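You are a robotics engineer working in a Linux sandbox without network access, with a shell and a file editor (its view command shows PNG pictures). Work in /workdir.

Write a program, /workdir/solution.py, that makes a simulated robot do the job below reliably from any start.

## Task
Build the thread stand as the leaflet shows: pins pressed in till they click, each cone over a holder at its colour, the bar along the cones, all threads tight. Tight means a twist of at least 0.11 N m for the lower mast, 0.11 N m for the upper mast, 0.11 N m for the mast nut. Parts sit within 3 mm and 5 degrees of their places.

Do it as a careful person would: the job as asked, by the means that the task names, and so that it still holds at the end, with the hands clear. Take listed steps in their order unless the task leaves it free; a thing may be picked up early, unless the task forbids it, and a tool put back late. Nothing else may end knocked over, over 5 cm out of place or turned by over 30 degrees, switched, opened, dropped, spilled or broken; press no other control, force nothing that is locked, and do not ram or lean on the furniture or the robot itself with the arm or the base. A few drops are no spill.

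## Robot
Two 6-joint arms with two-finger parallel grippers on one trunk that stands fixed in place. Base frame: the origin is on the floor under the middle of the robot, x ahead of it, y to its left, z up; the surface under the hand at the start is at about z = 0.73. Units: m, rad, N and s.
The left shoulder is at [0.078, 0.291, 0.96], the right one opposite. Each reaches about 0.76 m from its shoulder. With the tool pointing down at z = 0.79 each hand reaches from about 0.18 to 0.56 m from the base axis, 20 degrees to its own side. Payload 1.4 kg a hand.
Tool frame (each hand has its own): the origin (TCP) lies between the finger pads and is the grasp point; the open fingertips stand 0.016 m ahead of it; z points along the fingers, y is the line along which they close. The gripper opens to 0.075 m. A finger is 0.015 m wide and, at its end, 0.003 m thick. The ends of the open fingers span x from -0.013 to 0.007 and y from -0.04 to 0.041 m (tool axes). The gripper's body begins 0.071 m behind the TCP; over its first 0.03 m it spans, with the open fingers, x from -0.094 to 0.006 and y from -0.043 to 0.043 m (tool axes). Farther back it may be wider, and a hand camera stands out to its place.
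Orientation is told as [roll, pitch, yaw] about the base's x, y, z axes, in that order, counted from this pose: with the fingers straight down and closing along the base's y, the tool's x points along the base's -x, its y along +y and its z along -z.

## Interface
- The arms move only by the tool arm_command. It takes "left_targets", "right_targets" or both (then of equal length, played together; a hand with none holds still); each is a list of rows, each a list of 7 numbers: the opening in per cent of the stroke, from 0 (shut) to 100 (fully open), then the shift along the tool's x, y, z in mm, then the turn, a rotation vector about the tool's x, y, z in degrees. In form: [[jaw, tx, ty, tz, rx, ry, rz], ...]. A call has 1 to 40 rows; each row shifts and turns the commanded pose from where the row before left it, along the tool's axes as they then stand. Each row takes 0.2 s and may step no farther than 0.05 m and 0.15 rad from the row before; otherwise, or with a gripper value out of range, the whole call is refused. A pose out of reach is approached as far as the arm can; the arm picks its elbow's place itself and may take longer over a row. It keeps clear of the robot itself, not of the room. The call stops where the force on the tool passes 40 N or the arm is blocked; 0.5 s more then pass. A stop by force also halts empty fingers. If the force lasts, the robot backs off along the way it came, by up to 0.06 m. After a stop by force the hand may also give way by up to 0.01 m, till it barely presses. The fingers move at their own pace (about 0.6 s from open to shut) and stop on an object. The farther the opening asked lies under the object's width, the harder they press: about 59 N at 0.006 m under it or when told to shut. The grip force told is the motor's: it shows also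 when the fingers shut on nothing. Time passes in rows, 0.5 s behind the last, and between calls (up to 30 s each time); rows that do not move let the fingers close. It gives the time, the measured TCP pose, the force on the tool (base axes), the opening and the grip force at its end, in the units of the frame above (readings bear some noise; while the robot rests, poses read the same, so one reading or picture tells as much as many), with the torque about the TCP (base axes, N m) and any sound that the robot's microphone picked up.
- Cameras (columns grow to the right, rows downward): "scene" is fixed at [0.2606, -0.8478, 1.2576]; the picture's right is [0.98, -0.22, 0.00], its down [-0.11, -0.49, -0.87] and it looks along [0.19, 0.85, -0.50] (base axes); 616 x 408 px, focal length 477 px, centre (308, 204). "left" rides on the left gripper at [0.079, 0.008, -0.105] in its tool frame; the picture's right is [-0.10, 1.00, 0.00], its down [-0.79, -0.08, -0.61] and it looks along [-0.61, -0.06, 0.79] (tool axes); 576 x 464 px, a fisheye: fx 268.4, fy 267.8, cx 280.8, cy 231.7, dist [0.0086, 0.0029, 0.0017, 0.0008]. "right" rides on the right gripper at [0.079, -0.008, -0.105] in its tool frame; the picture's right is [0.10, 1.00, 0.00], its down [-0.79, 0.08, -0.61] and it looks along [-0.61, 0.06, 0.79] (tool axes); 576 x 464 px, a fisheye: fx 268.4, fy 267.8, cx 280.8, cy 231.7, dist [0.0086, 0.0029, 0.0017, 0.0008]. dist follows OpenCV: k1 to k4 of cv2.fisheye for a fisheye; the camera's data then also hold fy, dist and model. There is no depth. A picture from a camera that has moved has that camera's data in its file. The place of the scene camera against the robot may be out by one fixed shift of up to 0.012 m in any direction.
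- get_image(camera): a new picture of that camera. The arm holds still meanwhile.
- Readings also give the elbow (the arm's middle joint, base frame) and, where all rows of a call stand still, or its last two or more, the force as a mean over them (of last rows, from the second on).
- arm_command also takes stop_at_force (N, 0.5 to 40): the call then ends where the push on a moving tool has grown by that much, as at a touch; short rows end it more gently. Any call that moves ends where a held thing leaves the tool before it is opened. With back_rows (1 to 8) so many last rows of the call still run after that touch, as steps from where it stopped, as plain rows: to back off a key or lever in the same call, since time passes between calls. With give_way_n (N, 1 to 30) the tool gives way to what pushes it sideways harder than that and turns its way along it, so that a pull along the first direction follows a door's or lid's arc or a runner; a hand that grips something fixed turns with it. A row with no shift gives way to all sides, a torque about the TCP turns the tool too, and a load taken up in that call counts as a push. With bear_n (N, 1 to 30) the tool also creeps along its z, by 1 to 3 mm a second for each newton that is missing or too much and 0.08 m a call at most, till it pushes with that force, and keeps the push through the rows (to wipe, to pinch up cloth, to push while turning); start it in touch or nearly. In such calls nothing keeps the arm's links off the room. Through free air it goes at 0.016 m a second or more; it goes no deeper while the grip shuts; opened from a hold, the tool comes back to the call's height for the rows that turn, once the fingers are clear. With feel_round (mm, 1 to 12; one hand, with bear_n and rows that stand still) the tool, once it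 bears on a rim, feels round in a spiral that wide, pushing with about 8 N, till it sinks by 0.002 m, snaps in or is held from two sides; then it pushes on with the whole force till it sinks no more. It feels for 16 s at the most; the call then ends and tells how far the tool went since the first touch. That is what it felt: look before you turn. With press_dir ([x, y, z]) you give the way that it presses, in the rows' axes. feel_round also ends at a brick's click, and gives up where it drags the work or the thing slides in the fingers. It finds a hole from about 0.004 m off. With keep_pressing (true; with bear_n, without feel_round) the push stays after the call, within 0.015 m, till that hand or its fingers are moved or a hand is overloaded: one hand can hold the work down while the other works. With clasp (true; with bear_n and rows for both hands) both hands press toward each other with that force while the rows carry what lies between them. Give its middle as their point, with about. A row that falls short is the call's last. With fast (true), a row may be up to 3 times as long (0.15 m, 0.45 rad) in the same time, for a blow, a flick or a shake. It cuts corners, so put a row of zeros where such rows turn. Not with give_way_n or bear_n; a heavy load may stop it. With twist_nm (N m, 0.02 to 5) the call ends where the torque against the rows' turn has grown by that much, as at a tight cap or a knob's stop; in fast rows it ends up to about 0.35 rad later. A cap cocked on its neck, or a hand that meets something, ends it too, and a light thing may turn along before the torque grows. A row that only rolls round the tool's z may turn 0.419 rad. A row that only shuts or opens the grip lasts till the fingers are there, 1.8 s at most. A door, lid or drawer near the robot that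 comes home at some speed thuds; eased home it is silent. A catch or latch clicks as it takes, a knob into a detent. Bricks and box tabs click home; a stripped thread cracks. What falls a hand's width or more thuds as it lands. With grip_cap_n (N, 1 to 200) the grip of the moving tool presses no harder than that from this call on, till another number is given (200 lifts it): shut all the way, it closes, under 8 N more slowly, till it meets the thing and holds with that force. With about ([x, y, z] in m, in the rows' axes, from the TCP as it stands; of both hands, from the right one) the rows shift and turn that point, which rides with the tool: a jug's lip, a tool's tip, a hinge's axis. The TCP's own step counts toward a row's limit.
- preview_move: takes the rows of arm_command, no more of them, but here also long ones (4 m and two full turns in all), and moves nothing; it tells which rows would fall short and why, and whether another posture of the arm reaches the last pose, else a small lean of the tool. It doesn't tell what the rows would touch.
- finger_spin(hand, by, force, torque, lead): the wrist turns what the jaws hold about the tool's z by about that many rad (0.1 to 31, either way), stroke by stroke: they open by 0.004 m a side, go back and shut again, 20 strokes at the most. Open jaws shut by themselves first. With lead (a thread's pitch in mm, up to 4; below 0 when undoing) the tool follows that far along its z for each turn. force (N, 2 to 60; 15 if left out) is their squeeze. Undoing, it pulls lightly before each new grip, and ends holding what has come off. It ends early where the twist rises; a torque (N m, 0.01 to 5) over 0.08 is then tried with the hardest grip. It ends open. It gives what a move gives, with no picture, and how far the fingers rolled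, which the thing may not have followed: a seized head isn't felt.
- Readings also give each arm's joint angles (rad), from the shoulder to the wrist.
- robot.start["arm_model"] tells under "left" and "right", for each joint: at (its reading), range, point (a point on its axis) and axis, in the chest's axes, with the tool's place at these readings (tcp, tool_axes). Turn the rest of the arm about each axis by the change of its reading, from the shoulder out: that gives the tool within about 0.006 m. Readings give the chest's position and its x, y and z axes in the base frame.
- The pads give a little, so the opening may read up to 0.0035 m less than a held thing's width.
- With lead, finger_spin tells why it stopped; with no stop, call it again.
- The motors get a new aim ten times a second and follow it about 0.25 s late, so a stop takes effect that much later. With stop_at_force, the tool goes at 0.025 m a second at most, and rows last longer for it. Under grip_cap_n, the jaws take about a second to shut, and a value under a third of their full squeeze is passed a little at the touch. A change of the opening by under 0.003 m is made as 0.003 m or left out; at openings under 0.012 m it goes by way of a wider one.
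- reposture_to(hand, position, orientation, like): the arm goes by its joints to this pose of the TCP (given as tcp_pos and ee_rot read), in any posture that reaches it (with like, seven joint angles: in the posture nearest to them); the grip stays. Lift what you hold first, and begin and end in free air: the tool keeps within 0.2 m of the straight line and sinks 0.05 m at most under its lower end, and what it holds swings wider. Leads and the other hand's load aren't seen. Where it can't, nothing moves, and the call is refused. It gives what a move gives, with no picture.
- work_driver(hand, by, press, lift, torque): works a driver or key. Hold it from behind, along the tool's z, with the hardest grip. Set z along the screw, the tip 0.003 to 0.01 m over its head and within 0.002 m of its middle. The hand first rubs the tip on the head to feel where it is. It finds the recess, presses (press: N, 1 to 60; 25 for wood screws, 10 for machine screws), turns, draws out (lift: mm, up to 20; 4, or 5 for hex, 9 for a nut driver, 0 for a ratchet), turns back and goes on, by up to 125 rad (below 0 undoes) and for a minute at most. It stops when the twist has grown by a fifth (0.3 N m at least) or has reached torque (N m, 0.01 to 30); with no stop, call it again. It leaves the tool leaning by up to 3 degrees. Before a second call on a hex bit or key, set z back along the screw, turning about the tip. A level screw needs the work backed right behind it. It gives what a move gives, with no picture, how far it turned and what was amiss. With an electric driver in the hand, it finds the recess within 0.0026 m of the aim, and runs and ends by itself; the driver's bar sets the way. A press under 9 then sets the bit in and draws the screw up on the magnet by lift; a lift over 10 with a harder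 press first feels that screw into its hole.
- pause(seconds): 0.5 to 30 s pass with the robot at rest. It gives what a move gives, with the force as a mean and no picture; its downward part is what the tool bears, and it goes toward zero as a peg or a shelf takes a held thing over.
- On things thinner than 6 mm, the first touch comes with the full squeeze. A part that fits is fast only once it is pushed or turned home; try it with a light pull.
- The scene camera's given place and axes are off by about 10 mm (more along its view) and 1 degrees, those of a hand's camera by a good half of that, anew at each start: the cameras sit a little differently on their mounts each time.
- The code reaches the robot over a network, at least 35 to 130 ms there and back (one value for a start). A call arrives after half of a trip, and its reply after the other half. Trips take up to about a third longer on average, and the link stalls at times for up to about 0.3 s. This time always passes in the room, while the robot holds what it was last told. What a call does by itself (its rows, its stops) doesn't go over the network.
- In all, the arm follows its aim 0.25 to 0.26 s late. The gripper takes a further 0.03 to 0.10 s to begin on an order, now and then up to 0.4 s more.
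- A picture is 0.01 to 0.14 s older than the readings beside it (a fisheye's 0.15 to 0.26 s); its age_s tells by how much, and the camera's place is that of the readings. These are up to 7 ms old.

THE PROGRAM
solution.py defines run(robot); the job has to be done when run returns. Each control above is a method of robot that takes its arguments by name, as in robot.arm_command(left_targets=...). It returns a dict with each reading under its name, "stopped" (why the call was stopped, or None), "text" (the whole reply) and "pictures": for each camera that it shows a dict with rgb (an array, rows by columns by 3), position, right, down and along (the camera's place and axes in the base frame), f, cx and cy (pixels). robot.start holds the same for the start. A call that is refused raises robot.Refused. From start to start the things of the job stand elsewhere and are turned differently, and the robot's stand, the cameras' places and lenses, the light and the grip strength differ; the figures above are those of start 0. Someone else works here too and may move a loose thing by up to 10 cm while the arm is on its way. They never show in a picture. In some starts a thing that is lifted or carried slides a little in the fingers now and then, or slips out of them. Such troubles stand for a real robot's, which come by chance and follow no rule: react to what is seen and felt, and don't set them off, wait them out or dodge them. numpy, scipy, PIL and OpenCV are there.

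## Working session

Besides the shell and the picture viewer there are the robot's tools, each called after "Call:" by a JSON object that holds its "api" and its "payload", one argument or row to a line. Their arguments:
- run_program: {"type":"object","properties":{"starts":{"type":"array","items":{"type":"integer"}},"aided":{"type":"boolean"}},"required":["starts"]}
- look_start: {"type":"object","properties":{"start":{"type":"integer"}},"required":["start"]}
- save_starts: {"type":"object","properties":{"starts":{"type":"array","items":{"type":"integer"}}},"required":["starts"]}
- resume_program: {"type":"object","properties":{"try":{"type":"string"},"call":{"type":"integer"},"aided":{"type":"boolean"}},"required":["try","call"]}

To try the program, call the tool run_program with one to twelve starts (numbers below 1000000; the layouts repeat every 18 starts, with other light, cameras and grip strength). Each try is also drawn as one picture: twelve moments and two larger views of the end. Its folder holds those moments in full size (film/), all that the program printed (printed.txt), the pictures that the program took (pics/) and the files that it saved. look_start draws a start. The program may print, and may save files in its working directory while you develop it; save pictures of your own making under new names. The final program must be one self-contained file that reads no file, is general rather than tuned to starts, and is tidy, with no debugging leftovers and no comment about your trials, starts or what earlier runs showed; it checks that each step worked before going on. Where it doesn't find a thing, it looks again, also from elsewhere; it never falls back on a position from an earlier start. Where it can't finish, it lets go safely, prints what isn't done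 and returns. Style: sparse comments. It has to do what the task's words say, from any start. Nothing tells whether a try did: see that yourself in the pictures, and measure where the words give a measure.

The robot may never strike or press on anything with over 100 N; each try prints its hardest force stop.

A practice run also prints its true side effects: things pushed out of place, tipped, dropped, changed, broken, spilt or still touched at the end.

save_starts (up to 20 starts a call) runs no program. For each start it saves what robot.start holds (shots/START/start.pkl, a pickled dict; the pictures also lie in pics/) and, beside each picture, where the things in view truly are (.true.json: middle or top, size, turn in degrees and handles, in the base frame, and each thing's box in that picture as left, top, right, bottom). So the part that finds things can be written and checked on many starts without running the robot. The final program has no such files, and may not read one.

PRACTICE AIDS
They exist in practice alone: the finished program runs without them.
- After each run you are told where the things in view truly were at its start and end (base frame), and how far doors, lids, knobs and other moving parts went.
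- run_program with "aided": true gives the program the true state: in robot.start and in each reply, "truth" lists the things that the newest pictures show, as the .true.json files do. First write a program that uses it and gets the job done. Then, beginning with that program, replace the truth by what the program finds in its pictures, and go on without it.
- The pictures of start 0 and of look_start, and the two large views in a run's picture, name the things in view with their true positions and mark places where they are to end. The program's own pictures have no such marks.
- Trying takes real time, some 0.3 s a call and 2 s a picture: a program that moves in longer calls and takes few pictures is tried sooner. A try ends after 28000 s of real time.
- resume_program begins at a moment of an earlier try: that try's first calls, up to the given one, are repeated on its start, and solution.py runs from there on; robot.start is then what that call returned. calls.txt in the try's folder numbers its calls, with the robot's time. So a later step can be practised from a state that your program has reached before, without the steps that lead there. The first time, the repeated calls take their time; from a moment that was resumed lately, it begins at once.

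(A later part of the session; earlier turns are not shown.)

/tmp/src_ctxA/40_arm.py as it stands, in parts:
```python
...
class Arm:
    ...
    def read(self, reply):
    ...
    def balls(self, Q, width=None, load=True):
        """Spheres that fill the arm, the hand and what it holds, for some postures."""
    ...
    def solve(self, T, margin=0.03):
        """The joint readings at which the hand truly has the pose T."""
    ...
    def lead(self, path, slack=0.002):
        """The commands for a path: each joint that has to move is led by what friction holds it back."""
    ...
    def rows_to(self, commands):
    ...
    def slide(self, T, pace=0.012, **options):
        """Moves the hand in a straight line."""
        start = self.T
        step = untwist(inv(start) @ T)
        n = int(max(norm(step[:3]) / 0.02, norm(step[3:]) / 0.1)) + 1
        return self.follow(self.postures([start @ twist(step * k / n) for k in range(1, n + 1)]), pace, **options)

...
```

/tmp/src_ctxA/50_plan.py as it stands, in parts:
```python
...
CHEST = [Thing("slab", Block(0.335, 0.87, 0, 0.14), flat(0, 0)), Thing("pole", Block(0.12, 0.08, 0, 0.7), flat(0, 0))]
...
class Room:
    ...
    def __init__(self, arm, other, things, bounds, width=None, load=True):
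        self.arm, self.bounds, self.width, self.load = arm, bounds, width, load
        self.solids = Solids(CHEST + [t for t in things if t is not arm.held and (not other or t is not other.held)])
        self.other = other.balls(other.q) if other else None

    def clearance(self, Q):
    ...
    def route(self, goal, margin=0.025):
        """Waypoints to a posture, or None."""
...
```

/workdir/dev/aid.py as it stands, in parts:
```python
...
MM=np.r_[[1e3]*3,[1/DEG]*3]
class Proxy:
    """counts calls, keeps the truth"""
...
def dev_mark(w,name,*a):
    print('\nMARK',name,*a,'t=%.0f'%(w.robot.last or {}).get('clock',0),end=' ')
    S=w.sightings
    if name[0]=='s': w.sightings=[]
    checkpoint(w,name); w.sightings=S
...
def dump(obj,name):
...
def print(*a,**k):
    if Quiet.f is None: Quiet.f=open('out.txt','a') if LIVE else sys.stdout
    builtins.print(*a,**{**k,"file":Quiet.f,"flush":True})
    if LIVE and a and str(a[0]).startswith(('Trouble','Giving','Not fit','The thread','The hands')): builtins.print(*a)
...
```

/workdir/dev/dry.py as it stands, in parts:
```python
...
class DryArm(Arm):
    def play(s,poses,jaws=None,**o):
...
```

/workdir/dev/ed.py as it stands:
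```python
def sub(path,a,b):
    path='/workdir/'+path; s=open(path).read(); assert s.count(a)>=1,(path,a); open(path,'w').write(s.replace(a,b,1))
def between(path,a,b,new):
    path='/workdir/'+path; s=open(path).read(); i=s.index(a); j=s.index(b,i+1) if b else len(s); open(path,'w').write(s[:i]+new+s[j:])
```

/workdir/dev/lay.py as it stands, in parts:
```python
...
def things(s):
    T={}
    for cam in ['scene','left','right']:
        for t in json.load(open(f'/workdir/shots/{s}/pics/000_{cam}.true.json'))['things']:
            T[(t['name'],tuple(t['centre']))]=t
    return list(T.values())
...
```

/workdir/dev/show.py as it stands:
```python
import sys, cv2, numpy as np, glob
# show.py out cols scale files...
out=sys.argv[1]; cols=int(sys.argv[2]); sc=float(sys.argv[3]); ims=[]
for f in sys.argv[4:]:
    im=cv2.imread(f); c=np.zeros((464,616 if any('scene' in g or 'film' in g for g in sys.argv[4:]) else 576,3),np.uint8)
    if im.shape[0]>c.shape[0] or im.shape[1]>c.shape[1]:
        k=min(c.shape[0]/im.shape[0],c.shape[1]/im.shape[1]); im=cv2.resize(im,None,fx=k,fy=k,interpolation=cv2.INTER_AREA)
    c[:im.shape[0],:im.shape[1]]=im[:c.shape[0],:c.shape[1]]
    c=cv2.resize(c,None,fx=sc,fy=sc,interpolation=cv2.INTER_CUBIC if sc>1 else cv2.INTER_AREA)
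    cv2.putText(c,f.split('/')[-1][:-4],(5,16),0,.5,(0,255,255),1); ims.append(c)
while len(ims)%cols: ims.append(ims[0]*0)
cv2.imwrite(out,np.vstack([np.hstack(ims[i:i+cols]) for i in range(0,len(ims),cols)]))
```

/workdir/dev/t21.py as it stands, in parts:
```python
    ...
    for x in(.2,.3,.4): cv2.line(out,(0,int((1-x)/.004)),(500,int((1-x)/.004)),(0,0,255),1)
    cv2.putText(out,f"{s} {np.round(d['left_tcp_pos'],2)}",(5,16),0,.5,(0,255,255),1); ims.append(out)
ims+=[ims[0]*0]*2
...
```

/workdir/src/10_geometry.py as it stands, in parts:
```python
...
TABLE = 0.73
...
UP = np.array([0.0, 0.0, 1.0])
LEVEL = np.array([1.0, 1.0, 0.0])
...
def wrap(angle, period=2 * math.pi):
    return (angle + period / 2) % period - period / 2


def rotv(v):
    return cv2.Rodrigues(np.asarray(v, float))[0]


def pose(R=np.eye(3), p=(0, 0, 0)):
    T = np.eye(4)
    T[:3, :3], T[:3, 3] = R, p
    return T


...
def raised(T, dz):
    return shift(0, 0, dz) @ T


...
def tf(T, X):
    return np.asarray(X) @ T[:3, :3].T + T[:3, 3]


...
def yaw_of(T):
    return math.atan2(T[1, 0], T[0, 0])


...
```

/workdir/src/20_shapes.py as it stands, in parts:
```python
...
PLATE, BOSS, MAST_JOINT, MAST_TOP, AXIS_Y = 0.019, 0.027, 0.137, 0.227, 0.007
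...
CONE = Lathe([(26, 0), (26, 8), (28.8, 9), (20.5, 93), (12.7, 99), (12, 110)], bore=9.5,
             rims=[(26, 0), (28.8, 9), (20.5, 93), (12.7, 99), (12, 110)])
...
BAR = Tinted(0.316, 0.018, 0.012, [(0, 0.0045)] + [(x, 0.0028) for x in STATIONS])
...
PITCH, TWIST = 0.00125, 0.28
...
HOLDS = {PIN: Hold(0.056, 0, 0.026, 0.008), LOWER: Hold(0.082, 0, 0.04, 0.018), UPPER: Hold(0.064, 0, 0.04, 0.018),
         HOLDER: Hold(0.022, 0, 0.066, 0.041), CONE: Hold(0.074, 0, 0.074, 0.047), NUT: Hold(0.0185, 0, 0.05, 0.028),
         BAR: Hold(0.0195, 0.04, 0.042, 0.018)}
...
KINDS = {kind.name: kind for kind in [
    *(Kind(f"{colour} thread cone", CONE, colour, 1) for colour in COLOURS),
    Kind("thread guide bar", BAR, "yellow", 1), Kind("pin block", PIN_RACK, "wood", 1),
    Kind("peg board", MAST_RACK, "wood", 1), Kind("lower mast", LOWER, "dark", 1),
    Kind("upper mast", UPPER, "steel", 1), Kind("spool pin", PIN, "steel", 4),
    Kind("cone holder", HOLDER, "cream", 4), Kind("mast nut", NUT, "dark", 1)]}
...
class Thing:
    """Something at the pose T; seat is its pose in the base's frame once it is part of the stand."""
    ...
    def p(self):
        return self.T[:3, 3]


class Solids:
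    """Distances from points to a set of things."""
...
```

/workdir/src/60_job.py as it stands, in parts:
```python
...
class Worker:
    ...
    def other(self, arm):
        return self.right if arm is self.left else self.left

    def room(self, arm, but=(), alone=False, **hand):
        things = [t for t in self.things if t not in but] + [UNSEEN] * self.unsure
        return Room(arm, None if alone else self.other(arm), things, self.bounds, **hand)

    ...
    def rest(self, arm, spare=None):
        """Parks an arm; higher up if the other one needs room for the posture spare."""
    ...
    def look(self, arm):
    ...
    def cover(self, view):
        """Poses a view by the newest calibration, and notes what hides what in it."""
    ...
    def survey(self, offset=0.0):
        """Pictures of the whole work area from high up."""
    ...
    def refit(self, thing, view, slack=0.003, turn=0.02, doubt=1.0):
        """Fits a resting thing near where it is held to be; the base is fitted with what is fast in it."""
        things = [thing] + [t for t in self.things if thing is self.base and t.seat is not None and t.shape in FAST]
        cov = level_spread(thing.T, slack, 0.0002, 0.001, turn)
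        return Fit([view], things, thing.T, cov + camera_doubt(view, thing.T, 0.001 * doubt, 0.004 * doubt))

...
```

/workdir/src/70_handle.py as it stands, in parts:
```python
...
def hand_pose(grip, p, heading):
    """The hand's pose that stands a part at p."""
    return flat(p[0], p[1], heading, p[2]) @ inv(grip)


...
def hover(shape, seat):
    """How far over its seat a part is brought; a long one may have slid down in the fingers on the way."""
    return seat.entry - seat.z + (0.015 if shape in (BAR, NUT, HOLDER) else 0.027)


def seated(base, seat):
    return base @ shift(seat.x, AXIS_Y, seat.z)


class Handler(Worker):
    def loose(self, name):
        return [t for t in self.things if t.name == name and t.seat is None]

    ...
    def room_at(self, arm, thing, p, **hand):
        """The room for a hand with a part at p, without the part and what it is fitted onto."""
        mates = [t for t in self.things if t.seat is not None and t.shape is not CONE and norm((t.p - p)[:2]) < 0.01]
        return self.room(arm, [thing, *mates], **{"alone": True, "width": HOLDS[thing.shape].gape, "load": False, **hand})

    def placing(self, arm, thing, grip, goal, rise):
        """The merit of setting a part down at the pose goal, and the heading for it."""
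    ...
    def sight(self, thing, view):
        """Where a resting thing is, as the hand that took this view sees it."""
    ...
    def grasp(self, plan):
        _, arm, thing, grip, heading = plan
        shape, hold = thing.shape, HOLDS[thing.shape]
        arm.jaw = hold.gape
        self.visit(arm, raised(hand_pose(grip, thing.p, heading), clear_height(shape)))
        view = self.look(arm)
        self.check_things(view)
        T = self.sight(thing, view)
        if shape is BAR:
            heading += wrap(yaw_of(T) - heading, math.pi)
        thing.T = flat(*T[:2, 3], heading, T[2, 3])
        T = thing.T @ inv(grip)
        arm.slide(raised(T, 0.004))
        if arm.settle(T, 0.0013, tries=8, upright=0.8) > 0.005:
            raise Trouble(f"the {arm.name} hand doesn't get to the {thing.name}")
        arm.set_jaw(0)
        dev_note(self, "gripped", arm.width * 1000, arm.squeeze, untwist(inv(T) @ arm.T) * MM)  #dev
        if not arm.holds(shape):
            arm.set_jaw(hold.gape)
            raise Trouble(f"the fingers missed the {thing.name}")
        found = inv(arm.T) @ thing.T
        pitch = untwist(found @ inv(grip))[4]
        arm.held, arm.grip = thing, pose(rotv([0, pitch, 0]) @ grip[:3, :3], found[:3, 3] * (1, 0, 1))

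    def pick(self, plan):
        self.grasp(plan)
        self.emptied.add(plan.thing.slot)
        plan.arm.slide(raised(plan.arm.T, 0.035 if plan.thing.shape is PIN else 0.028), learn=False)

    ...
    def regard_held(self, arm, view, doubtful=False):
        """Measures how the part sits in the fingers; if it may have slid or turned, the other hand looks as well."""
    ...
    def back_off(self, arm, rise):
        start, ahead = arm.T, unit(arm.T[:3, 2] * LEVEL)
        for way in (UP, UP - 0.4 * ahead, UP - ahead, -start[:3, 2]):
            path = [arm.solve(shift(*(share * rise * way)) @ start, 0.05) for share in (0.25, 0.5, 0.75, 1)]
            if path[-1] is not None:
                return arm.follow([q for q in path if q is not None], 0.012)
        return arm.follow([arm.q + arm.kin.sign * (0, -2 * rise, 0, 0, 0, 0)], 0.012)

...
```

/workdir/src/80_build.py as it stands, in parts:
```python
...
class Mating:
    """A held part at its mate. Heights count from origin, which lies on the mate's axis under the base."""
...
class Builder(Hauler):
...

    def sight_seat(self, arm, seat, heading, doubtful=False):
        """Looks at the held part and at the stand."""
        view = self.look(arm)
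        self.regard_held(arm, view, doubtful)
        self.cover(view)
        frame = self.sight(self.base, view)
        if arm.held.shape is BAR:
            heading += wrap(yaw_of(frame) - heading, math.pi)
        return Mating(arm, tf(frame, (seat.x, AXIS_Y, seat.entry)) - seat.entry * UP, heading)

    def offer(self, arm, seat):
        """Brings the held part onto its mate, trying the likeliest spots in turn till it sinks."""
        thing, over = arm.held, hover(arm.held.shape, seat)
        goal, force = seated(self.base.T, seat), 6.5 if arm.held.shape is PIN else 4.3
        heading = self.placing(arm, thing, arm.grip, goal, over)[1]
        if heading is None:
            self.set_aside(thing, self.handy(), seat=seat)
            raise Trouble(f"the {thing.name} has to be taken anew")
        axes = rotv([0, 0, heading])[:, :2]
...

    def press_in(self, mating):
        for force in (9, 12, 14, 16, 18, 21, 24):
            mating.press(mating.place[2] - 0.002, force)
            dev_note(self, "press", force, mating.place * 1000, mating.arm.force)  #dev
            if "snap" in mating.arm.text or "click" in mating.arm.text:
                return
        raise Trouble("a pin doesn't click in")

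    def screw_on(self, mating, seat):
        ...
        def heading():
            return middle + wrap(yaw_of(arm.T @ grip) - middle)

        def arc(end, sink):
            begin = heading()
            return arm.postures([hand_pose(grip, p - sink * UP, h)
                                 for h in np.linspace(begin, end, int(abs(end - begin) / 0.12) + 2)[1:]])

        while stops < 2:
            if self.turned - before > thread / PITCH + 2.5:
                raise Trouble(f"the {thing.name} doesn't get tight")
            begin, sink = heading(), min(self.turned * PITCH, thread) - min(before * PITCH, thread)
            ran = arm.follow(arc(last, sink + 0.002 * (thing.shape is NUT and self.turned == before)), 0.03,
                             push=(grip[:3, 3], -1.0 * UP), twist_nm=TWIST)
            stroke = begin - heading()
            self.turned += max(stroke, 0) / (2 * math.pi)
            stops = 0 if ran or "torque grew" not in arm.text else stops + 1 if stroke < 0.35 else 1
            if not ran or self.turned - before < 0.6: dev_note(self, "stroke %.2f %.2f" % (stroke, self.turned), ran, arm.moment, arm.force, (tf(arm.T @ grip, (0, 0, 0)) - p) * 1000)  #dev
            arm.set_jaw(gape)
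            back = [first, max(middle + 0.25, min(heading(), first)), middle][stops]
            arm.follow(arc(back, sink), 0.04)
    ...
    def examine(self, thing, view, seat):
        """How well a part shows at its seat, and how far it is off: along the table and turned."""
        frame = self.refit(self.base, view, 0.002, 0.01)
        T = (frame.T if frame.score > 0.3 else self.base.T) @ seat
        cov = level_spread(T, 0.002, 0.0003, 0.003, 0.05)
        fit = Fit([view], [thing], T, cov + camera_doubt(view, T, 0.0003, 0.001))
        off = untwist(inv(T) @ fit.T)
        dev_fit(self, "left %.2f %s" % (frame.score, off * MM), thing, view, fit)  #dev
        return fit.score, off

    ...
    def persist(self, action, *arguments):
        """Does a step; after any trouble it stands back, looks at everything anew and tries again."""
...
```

```bash
cd /workdir; for s in 129 131; do n=$(grep -n "slipped" runs/037_start$s/out.txt | head -1 | cut -d: -f1); sed -n "$((n-8)),$((n+3))p" runs/037_start$s/out.txt | cut -c1-420; grep -B4 -A3 "left the tool" runs/037_start$s/log.txt | cut -c1-420; done
```

```text
   at check_things:1424 < grasp:1544 < pick:1563 < bring:1963 < mount:2046 < persist:2101 # 452
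   truth []
  #470 base found 0.87 [ 0.22 -1.4  -0.23 -0.   -0.   -0.13]
    brown thr 0.79 [ 569. -330.  730.] 9;    blue thre 0.86 [ 346. -261.  730.] 10;    black thr 0.78 [ 491. -276.  730.] 10;    red threa 0.85 [ 385. -366.  730.] 10;    thread gu 0.85 [321.   1. 730.] 9;    pin block 0.61 [432. 288. 730.] 9999;    peg board 0.67 [573. 268. 730.] 9999;    cone hold 0.72 [343. 382. 730.] 9;    cone hold 0.73 [341. 469. 730.] 9;    mast nut 0.76 [503. 223. 730.] 9999;  #470 missing []
  #470 plan 1.61 ('left', 'cone holder', 0.6200000000000001, np.float64(0.5426686369335207))
  #473 sight cone holder [-0.44  0.56 -0.2   0.01  0.05  0.01] score 0.64 n 87 share 1.00 ([0.332, 0.467], 0.73, -142.0, 0)
  #476 gripped 39.60 54.50 [-0.93  0.68 -0.37  0.01 -0.3  -0.12]
# 478 stopped in row 7 (left hand): the held thing left the tool; the commanded pose is now the measured one
Trouble: the cone holder slipped out of the left hand.
   at play:910 < follow:972 < go:1159 < visit:1176 < offer:1900 < bring:1964 < mount:2046 < persist:2101 # 479
   truth [('cone holder', [0.53, 0.449, 0.749], 99)]
  #498 base found 0.87 [ 0.53  0.13 -0.13 -0.02  0.   -0.01]
#474 arm_command {'left_targets': 9} 
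#475 arm_command {'left_targets': 4} 
#476 arm_command {'left_targets': 4} 
#477 arm_command {'left_targets': 7} 
#478 arm_command {'left_targets': 30} stopped in row 7 (left hand): the held thing left the tool; the commanded pose is now the measured one
#479 pause {'seconds': 0.5} 
#480 get_image {'camera': 'scene'} 
#481 reposture_to {'hand': 'left', 'position': [0.428, 0.4274, 0.8732], 'orientation': [-0.038000000000000006, -0.7049999999999998, 0.2859999999999999], 'like': [-0.3649786292067033, 0.13672370029060035, 0.0, 2.2469831400328744, 0.05672122389235734, 1.4817154047127743, -0.0603643801861212]} 
  #704 left 0.53 [-0.51  0.85  0.24  0.01 -0.   -0.02] black thread cone [-1.34  1.6   0.45  0.21  0.13 -0.92] score 0.53 n 160 share 0.91 ([0.505, 0.052], 0.749, -85.0, 0)

MARK s12 blue thread cone t=0 checkpoint s12 call 704 real 885 cpu 102
  #704 plan 1.61 ('right', 'blue thread cone', 0.6200000000000001, np.float64(0.07068475131232174))
  #707 sight blue thread cone [-1.33 -0.21  1.33  0.04 -0.04 -0.  ] score 0.65 n 174 share 1.00 ([0.423, -0.273], 0.73, -24.0, 0)
  #711 gripped 45.60 54.10 [-0.63 -0.48 -0.36 -0.15 -0.03 -0.27]
# 713 heard: thud | stopped in row 10 (right hand): the held thing left the tool; the commanded pose is now the measured one
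# 713 heard: thud | stopped in row 10 (right hand): the held thing left the tool; the commanded pose is now the measured one
Trouble: the blue thread cone slipped out of the right hand.
   at play:910 < follow:972 < go:1159 < visit:1176 < offer:1900 < bring:1964 < mount:2046 < persist:2101 # 714
   truth [('blue thread cone', [0.595, -0.123, 0.754], 96)]
  #734 base found 0.66 [-0.99  0.42  0.14 -0.    0.03 -0.11]
#709 arm_command {'right_targets': 4} 
#710 arm_command {'right_targets': 2} 
#711 arm_command {'right_targets': 4} 
#712 arm_command {'right_targets': 7} 
#713 arm_command {'right_targets': 21} heard: thud | stopped in row 10 (right hand): the held thing left the tool; the commanded pose is now the measured one
#714 pause {'seconds': 0.5} 
#715 get_image {'camera': 'scene'} 
#716 reposture_to {'hand': 'right', 'position': [0.5045, -0.1637, 0.9999], 'orientation': [0.019000000000000017, -0.9069999999999999, 0.43499999999999994], 'like': [0.24957569825490808, 0.13599628855340828, 0.0, 1.8277437174950215, 0.28147164316903117, 1.4061914178631088, -0.11540088268048906]} 
```

```bash
cd /workdir; ls runs/037_start129/pics | grep scene; ls runs/037_start131/pics | grep scene; ls runs/037_start129/pics | wc -l; ls runs/037_start129/film
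```

```text
000_scene.json
000_scene.png
504_scene.json
504_scene.png
531_scene.json
531_scene.png
609_scene.json
609_scene.png
660_scene.json
660_scene.png
712_scene.json
712_scene.png
764_scene.json
764_scene.png
816_scene.json
816_scene.png
868_scene.json
868_scene.png
000_scene.json
000_scene.png
1051_scene.json
1051_scene.png
653_scene.json
653_scene.png
681_scene.json
681_scene.png
716_scene.json
716_scene.png
772_scene.json
772_scene.png
829_scene.json
829_scene.png
885_scene.json
885_scene.png
941_scene.json
941_scene.png
996_scene.json
996_scene.png
480
00_0s.png
01_62s.png
02_133s.png
03_210s.png
04_331s.png
05_507s.png
06_697s.png
07_910s.png
08_1065s.png
09_1266s.png
10_1473s.png
11_1595s.png
```

```bash
cd /workdir; python3 dev/show.py v/m.png 2 1.3 runs/037_start129/pics/531_scene.png runs/037_start131/pics/772_scene.png; for f in runs/037_start129/pics/53[2-9]_*.png runs/037_start129/pics/54*png; do echo -n "$(basename $f) "; done
```

```text
534_left.png 536_left.png 538_left.png 540_left.png 543_right.png 545_right.png 547_right.png 549_right.png 
```

View /workdir/v/m.png

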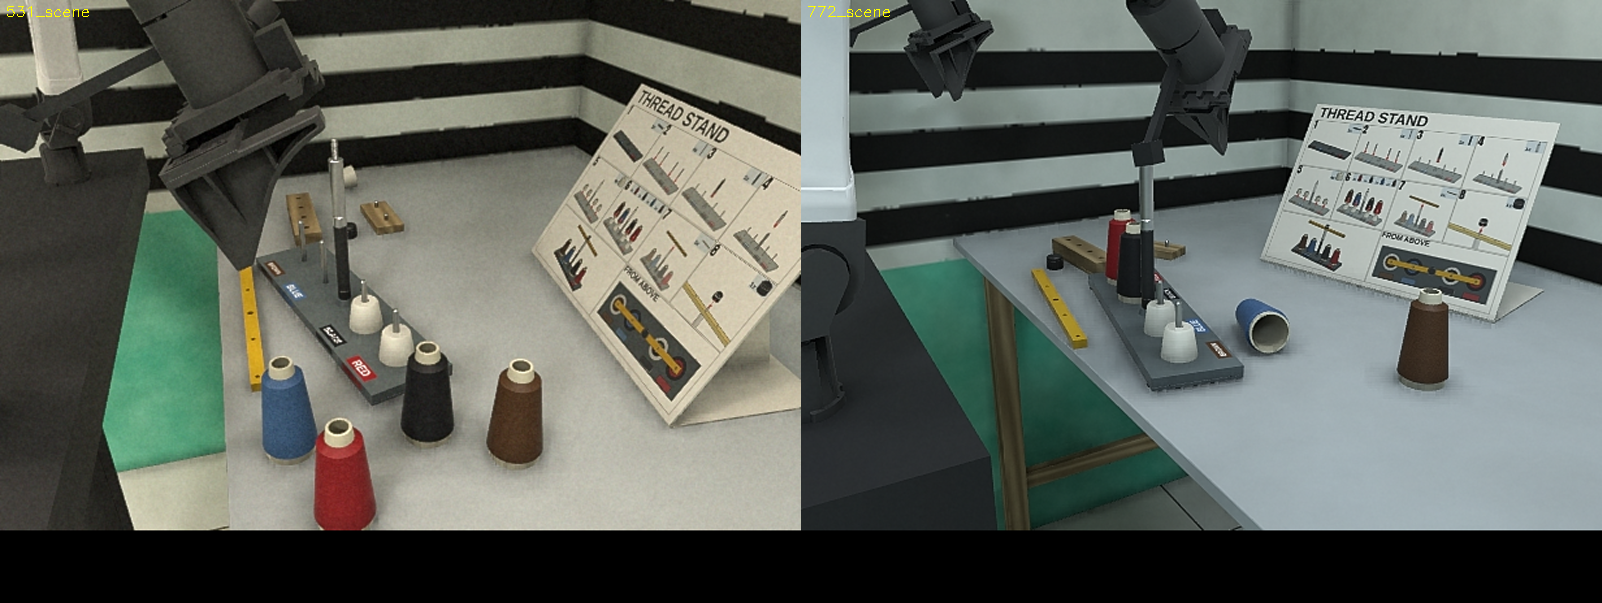

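```bash
cd /workdir; grep -B3 -A2 "no free way" runs/037_start127/out.txt | cut -c1-300; grep -A1 "base isn't where" runs/037_start131/out.txt | cut -c1-200 | head -3; grep -E "#(59[0-9]|694) " runs/037_start131/out.txt | cut -c1-220; python3 dev/show.py v/m.png 2 .8 runs/037_start131/o/596_sight.jpg runs/037_start131/o/659_sight.jpg
```

```text
  #417 plan 1.07 ('right', 'cone holder', 0.8599999999999999, np.float64(0.8551780402503328))
  #420 sight cone holder [-1.9  -0.6  -0.75 -0.06  0.07  0.01] score 0.47 n 87 share 1.00 ([0.352, 0.305], 0.73, 179.0, 0)
  #424 gripped 38.20 56.00 [-1.31  0.66 -0.12 -0.05 -0.79  0.34]
Trouble: the right hand has no free way.
   at go:1158 < visit:1176 < offer:1900 < bring:1964 < mount:2046 < persist:2101 # 426
   truth []
Trouble: the cone stand base isn't where it was.
   at sight:1535 < sight_seat:1885 < bring:1968 < mount:2046 < persist:2101 # 596
--
  #590 sight black thread cone [ 0.15  1.03  1.48 -0.    0.12 -0.01] score 0.60 n 154 share 0.88 ([0.503, 0.051], 0.749, -82.0, 0)
  #594 gripped 44.80 54.10 [-1.21  0.26  0.2   0.53 -0.48  0.39]
  #596 held -2.3 -0.4 black thread cone [-1.1  -0.32 -0.4  -0.01  0.44  0.  ] score 0.55 n 119 share 0.82 ([0.502, 0.051], 0.75, -83.0, 1)
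  #596 sight cone stand base [-0.86  1.31  1.41 -0.06  0.14 -0.78] score 0.25 n 115 share 0.25 ([0.497, -0.014], 0.73, 77.0, 0)
  #694 held 2.3 -0.1 black thread cone [ 0.79 -0.28  0.2  -0.02 -0.17  0.  ] score 0.49 n 116 share 0.80 ([0.502, 0.051], 0.75, -84.0, 1)
  #694 sight cone stand base [-0.86  0.72  1.24 -0.04  0.13 -0.7 ] score 0.31 n 119 share 0.25 ([0.497, -0.014], 0.73, 77.0, 0)
```

View /workdir/v/m.png

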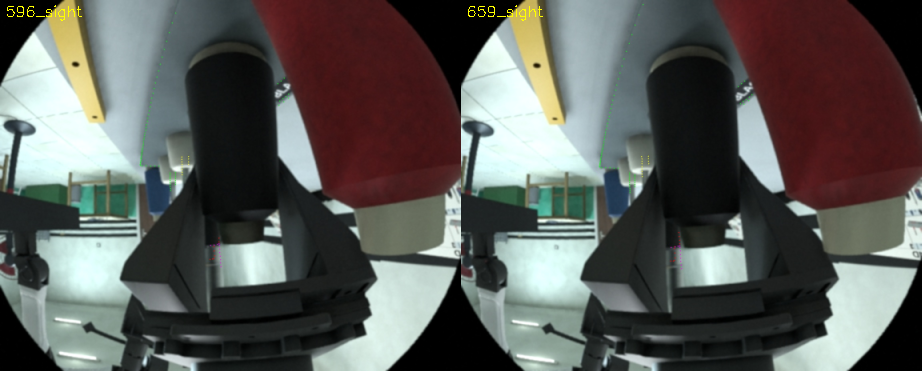

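```bash
cd /workdir
python3 - <<'E'
exec(open('dev/ed.py').read())
sub('src/70_handle.py','''        arm.held, arm.grip = thing, pose(rotv([0, pitch, 0]) @ grip[:3, :3], found[:3, 3] * (1, 0, 1))
''','''        arm.held, arm.grip = thing, pose(rotv([0, pitch, 0]) @ grip[:3, :3], found[:3, 3] * (1, 0, 1))
        return view
''')
between('src/80_build.py','''        self.grasp(plan)
        if plan.thing.shape in (CONE, BAR):''','    def press_in','''        view = self.grasp(plan)
        if plan.thing.shape not in (CONE, BAR):
            return Mating(plan.arm, plan.thing.p * LEVEL + TABLE * UP, plan.heading)
        plan.arm.slide(raised(plan.arm.T, 0.005), 0.004, learn=False)
        return self.mating(plan.arm, self.frame_in(view), seat, plan.heading)

''')
between('src/80_build.py','    def sight_seat(','    def offer(','''    def frame_in(self, view):
        """The base's pose as the hand that took this view sees it, if enough of it shows."""
        fit = self.refit(self.base, view, 0.002, 0.01)
        return fit.T if fit.score > 0.3 else self.base.T

    def mating(self, arm, frame, seat, heading):
        if arm.held.shape is BAR:
            heading += wrap(yaw_of(frame) - heading, math.pi)
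        return Mating(arm, tf(frame, (seat.x, AXIS_Y, seat.entry)) - seat.entry * UP, heading)

    def sight_seat(self, arm, seat, heading, doubtful):
        """Looks at the held part and at the stand."""
        view = self.look(arm)
        self.regard_held(arm, view, doubtful)
        self.cover(view)
        return self.mating(arm, self.sight(self.base, view), seat, heading)

''')
sub('src/80_build.py','''        frame = self.refit(self.base, view, 0.002, 0.01)
        T = (frame.T if frame.score > 0.3 else self.base.T) @ seat
''','''        T = self.frame_in(view) @ seat
''')
sub('src/80_build.py','''"left %.2f %s" % (frame.score, off * MM)''','''"left %s" % (off * MM)''')
sub('src/80_build.py','''            begin, sink = heading(), min(self.turned * PITCH, thread) - min(before * PITCH, thread)
''','''            begin, sink = heading(), min(self.turned * PITCH, 0.004) - min(before * PITCH, 0.004)
''')
sub('src/70_handle.py','''        return self.room(arm, [thing, *mates], **{"alone": True, "width": HOLDS[thing.shape].gape, "load": False, **hand})
''','''        room = self.room(arm, [thing, *mates], **{"alone": True, "width": HOLDS[thing.shape].gape, "load": False, **hand})
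        return room.plus([Thing(t.name, BAR, raised(t.T, -0.01)) for t in mates if t.shape is BAR and t is not thing])
''')
sub('src/50_plan.py','''        self.solids = Solids(CHEST + [t for t in things if t is not arm.held and (not other or t is not other.held)])
        self.other = other.balls(other.q) if other else None
''','''        self.things = CHEST + [t for t in things if t is not arm.held and (not other or t is not other.held)]
        self.solids, self.other = Solids(self.things), other.balls(other.q) if other else None

    def plus(self, things):
        self.things = self.things + things
        self.solids = Solids(self.things)
        return self
''')
E
cat > dev/e21.py <<'E'
def run(robot):
    robot=Proxy(robot); w=Builder(robot); rng=np.random.default_rng(int(abs(robot.start['left_tcp_pos'][0])*1e4))
    w.persist(w.get_bearings); w.persist(w.draw_in); w.persist(w.take_stock); dev_mark(w,'drawn')
    steps=w.steps(); log=[]
    for k in (0,2,4,5,6,8,9,10,12,15,14):
        name,seat=steps[k]
        try:
            goal=seated(w.base.T,seat); rise=hover(KINDS[name].shape,seat)
            if k in(5,14,15): goal=raised(goal,-.03)
            plan=w.plan(w.loose(name),goal,rise)
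            if plan.arm is None: continue
            arm,thing=plan.arm,plan.thing; p0=thing.p.copy(); w.pick(plan)
            h=w.placing(arm,thing,arm.grip,goal,rise)[1]; q=arm.solve(hand_pose(arm.grip,goal[:3,3]+rise*UP,h)); w.rest(w.other(arm),q)
            path=arm.steps(w.room(arm).route(q),.025); poses=arm.rows_to(arm.lead(path)[0]); n=min(int(rng.integers(4,11)),len(poses)-1)
            arm.held=None; w.things.remove(thing); poses=poses[:n+3]
            arm.play(poses,[0.]*n+[.075]*(len(poses)-n)); robot.pause(seconds=3); robot.get_image(camera='scene')
            tr=sorted([t for t in robot.truth if t['name']==name and t['tilt']>2 and norm(np.array(t['centre'][:2])-p0[:2])>.003],key=lambda t:norm(np.array(t['centre'][:2])-arm.T[:2,3]))
            print('DROP',name,'from',p0,'row',n,'of',len(path),'hand',arm.T[:3,3],'->',tr and (tr[0]['centre'],tr[0]['tilt']))
            w.back_off(arm,.05)
        except Exception as e:
            print('ERR',name,repr(e))
            for a in w.arms: a.held=None
    w.unsure=True; views=[v for o in(0,.07,-.05) for v in w.survey(o)]
    S=w.sightings; w.sightings=[]; dump(dict(w=w,views=views,truth=list(robot.known.values()),last=robot.truth),'drops.pk'); w.sightings=S
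    dev_mark(w,'end')
E
python3 dev/build.py aid.py e21.py
```

```text
(no output)
```

Call:
{"api": "run_program", "payload": {
  "starts": [138,142,132,141],
  "aided": true
}}

```text
start 138: the program ran to its end; ended at 463 s after 254 calls; force stops 0; side effects: none; picture: runs/038_start138/film.png
truly, at the start (base frame, m): cone stand base middle [0.455, 0.005, 0.749], turned 95.0 degrees; cone holder middle [0.261, 0.479, 0.748], turned 17.0 degrees; brown thread cone middle [0.378, -0.368, 0.785], turned 78.0 degrees; cone holder middle [0.262, 0.305, 0.748], turned 122.0 degrees; blue thread cone middle [0.248, -0.215, 0.785], turned 0.0 degrees; cone holder middle [0.258, 0.226, 0.748], turned 122.0 degrees; black thread cone middle [0.5, -0.25, 0.785], turned 138.0 degrees; cone holder middle [0.302, 0.135, 0.748], turned -122.0 degrees; red thread cone middle [0.338, -0.467, 0.785], turned 128.0 degrees; thread guide bar middle [0.321, -0.101, 0.736], turned -91.0 degrees; spool pin middle [0.337, 0.437, 0.776], turned 9.0 degrees; spool pin middle [0.344, 0.394, 0.776], turned 9.0 degrees; spool pin middle [0.351, 0.35, 0.776], turned 9.0 degrees; spool pin middle [0.358, 0.307, 0.776], turned 9.0 degrees; lower mast middle [0.489, 0.345, 0.807], turned 20.0 degrees; upper mast middle [0.51, 0.289, 0.804], turned 20.0 degrees
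truly, at the end (base frame, m): cone stand base middle [0.455, 0.005, 0.749], turned 95.0 degrees; cone holder middle [0.261, 0.479, 0.748], turned 17.0 degrees; brown thread cone middle [0.378, -0.368, 0.785], turned 78.0 degrees; cone holder middle [0.262, 0.305, 0.748], turned 122.0 degrees; blue thread cone middle [0.217, -0.171, 0.754], turned 103.0 degrees; cone holder middle [0.327, 0.144, 0.748], turned 106.0 degrees; black thread cone middle [0.5, -0.25, 0.785], turned 138.0 degrees; cone holder middle [0.417, -0.024, 0.767], turned -144.0 degrees; red thread cone middle [0.556, -0.395, 0.754], turned 112.0 degrees; thread guide bar middle [0.472, -0.027, 0.758], turned -89.0 degrees; spool pin middle [0.337, 0.437, 0.776], turned 9.0 degrees; spool pin middle [0.344, 0.394, 0.776], turned 9.0 degrees; spool pin middle [0.456, 0.278, 0.734], turned 55.0 degrees; spool pin middle [0.435, 0.189, 0.753], turned 12.0 degrees; lower mast middle [0.448, 0.302, 0.791], turned 15.0 degrees; upper mast middle [0.512, 0.181, 0.788], turned 8.0 degrees

start 142: the program ran to its end; ended at 463 s after 259 calls; force stops 0; side effects: none; picture: runs/038_start142/film.png
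truly, at the start (base frame, m): cone stand base middle [0.517, 0.079, 0.749], turned 86.0 degrees; cone holder middle [0.354, 0.397, 0.748], turned 9.0 degrees; brown thread cone middle [0.512, -0.383, 0.785], turned -161.0 degrees; cone holder middle [0.251, 0.375, 0.748], turned 55.0 degrees; blue thread cone middle [0.271, -0.137, 0.785], turned 173.0 degrees; cone holder middle [0.314, 0.298, 0.748], turned -64.0 degrees; black thread cone middle [0.339, -0.233, 0.785], turned -37.0 degrees; cone holder middle [0.301, 0.203, 0.748], turned 84.0 degrees; red thread cone middle [0.361, -0.329, 0.785], turned -157.0 degrees; thread guide bar middle [0.389, 0.091, 0.736], turned -88.0 degrees; spool pin middle [0.435, 0.485, 0.776], turned 2.0 degrees; spool pin middle [0.437, 0.441, 0.776], turned 2.0 degrees; spool pin middle [0.439, 0.397, 0.776], turned 2.0 degrees; spool pin middle [0.441, 0.353, 0.776], turned 2.0 degrees; lower mast middle [0.585, 0.433, 0.807], turned 8.0 degrees; upper mast middle [0.593, 0.374, 0.804], turned 8.0 degrees
truly, at the end (base frame, m): cone stand base middle [0.455, 0.031, 0.749], turned 86.0 degrees; cone holder middle [0.326, 0.358, 0.749], turned -177.0 degrees; brown thread cone middle [0.512, -0.383, 0.785], turned -161.0 degrees; cone holder middle [0.251, 0.375, 0.748], turned 55.0 degrees; blue thread cone middle [0.306, -0.117, 0.754], turned -78.0 degrees; cone holder middle [0.314, 0.298, 0.748], turned -64.0 degrees; black thread cone middle [0.339, -0.233, 0.785], turned -37.0 degrees; cone holder middle [0.303, 0.13, 0.748], turned 85.0 degrees; red thread cone middle [0.529, -0.236, 0.754], turned -156.0 degrees; thread guide bar middle [0.398, -0.01, 0.755], turned -82.0 degrees; spool pin middle [0.434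, 0.485, 0.776], turned 1.0 degrees; spool pin middle [0.435, 0.441, 0.776], turned 1.0 degrees; spool pin middle [0.498, 0.239, 0.747], turned 159.0 degrees; spool pin middle [0.543, 0.261, 0.734], turned 37.0 degrees; lower mast middle [0.523, 0.4, 0.791], turned 5.0 degrees; upper mast middle [0.537, 0.147, 0.788], turned -15.0 degrees

start 132: the program ran to its end; ended at 613 s after 350 calls; force stops 0; side effects: none; picture: runs/038_start132/film.png
truly, at the start (base frame, m): cone stand base middle [0.572, 0.001, 0.749], turned -99.0 degrees; cone holder middle [0.351, 0.376, 0.748], turned -169.0 degrees; brown thread cone middle [0.537, -0.448, 0.785], turned 166.0 degrees; cone holder middle [0.434, 0.147, 0.748], turned -66.0 degrees; blue thread cone middle [0.383, -0.34, 0.785], turned -71.0 degrees; cone holder middle [0.343, 0.247, 0.748], turned -67.0 degrees; black thread cone middle [0.486, -0.322, 0.785], turned -68.0 degrees; cone holder middle [0.359, 0.007, 0.748], turned -43.0 degrees; red thread cone middle [0.395, -0.483, 0.785], turned 152.0 degrees; thread guide bar middle [0.43, -0.07, 0.736], turned -85.0 degrees; spool pin middle [0.436, 0.359, 0.776], turned 1.0 degrees; spool pin middle [0.436, 0.315, 0.776], turned 1.0 degrees; spool pin middle [0.437, 0.271, 0.776], turned 1.0 degrees; spool pin middle [0.437, 0.227, 0.776], turned 1.0 degrees; lower mast middle [0.556, 0.307, 0.807], turned 14.0 degrees; upper mast middle [0.571, 0.248, 0.804], turned 14.0 degrees
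truly, at the end (base frame, m): cone stand base middle [0.448, -0.021, 0.749], turned -105.0 degrees; cone holder middle [0.375, 0.365, 0.749], turned -25.0 degrees; brown thread cone middle [0.575, -0.311, 0.785], turned -178.0 degrees; cone holder middle [0.437, -0.179, 0.767], turned -105.0 degrees; blue thread cone middle [0.383, -0.34, 0.785], turned -71.0 degrees; cone holder middle [0.377, 0.098, 0.749], turned -108.0 degrees; black thread cone middle [0.462, -0.125, 0.804], turned -41.0 degrees; cone holder middle [0.432, -0.402, 0.748], turned -120.0 degrees; red thread cone middle [0.395, -0.483, 0.785], turned 152.0 degrees; thread guide bar middle [0.43, -0.007, 0.758], turned -102.0 degrees; spool pin middle [0.435, 0.359, 0.776], turned 0.0 degrees; spool pin middle [0.436, 0.315, 0.776], turned 0.0 degrees; spool pin middle [0.497, 0.279, 0.734], turned -125.0 degrees; spool pin middle [0.458, 0.047, 0.753], turned -17.0 degrees; lower mast middle [0.605, 0.29, 0.751], turned -120.0 degrees; upper mast middle [0.557, 0.169, 0.788], turned 6.0 degrees

start 141: the program ran to its end; ended at 622 s after 365 calls; force stops 0; side effects: none; picture: runs/038_start141/film.png
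truly, at the start (base frame, m): cone stand base middle [0.618, 0.011, 0.749], turned -101.0 degrees; cone holder middle [0.421, 0.48, 0.748], turned -137.0 degrees; brown thread cone middle [0.594, -0.316, 0.785], turned 132.0 degrees; cone holder middle [0.408, 0.37, 0.748], turned -68.0 degrees; blue thread cone middle [0.398, -0.208, 0.785], turned -123.0 degrees; cone holder middle [0.414, 0.295, 0.748], turned -164.0 degrees; black thread cone middle [0.499, -0.32, 0.785], turned -76.0 degrees; cone holder middle [0.374, 0.094, 0.748], turned -92.0 degrees; red thread cone middle [0.399, -0.304, 0.785], turned 98.0 degrees; thread guide bar middle [0.437, 0.051, 0.736], turned -96.0 degrees; spool pin middle [0.523, 0.42, 0.776], turned 5.0 degrees; spool pin middle [0.527, 0.377, 0.776], turned 5.0 degrees; spool pin middle [0.532, 0.333, 0.776], turned 5.0 degrees; spool pin middle [0.536, 0.289, 0.776], turned 5.0 degrees; lower mast middle [0.611, 0.326, 0.807], turned 14.0 degrees; upper mast middle [0.626, 0.267, 0.804], turned 14.0 degrees
truly, at the end (base frame, m): cone stand base middle [0.464, 0.004, 0.749], turned -105.0 degrees; cone holder middle [0.436, 0.485, 0.748], turned -147.0 degrees; brown thread cone middle [0.619, -0.313, 0.785], turned 157.0 degrees; cone holder middle [0.498, 0.271, 0.748], turned -72.0 degrees; blue thread cone middle [0.544, -0.248, 0.785], turned -132.0 degrees; cone holder middle [0.409, 0.229, 0.748], turned -166.0 degrees; black thread cone middle [0.522, -0.524, 0.754], turned 21.0 degrees; cone holder middle [0.473, -0.249, 0.748], turned 164.0 degrees; red thread cone middle [0.399, -0.304, 0.785], turned 98.0 degrees; thread guide bar middle [0.438, 0.061, 0.762], turned -98.0 degrees; spool pin middle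 [0.525, 0.421, 0.776], turned 9.0 degrees; spool pin middle [0.532, 0.377, 0.776], turned 9.0 degrees; spool pin middle [0.507, 0.067, 0.753], turned -18.0 degrees; spool pin middle [0.467, 0.102, 0.753], turned -70.0 degrees; lower mast middle [0.553, 0.199, 0.754], turned 3.0 degrees; upper mast middle [0.614, 0.09, 0.739], turned 75.0 degrees
```

```bash
cd /workdir && wc -l src/*.py && ls runs | tail -30
```

```text
   164 src/10_geometry.py
   227 src/20_shapes.py
   227 src/30_vision.py
   113 src/35_finding.py
   302 src/40_arm.py
    95 src/50_plan.py
   301 src/60_job.py
   285 src/70_handle.py
   144 src/75_haul.py
   303 src/80_build.py
  2161 total
028_start48
029_start100
029_start101
029_start102
029_start103
029_start104
029_start105
029_start106
029_start107
030_start104
030_start48
031_start104
032_start104
033_start104
033_start5
034_start108
034_start109
035_start109
036_start115
036_start125
037_start126
037_start127
037_start128
037_start129
037_start130
037_start131
038_start132
038_start138
038_start141
038_start142
```

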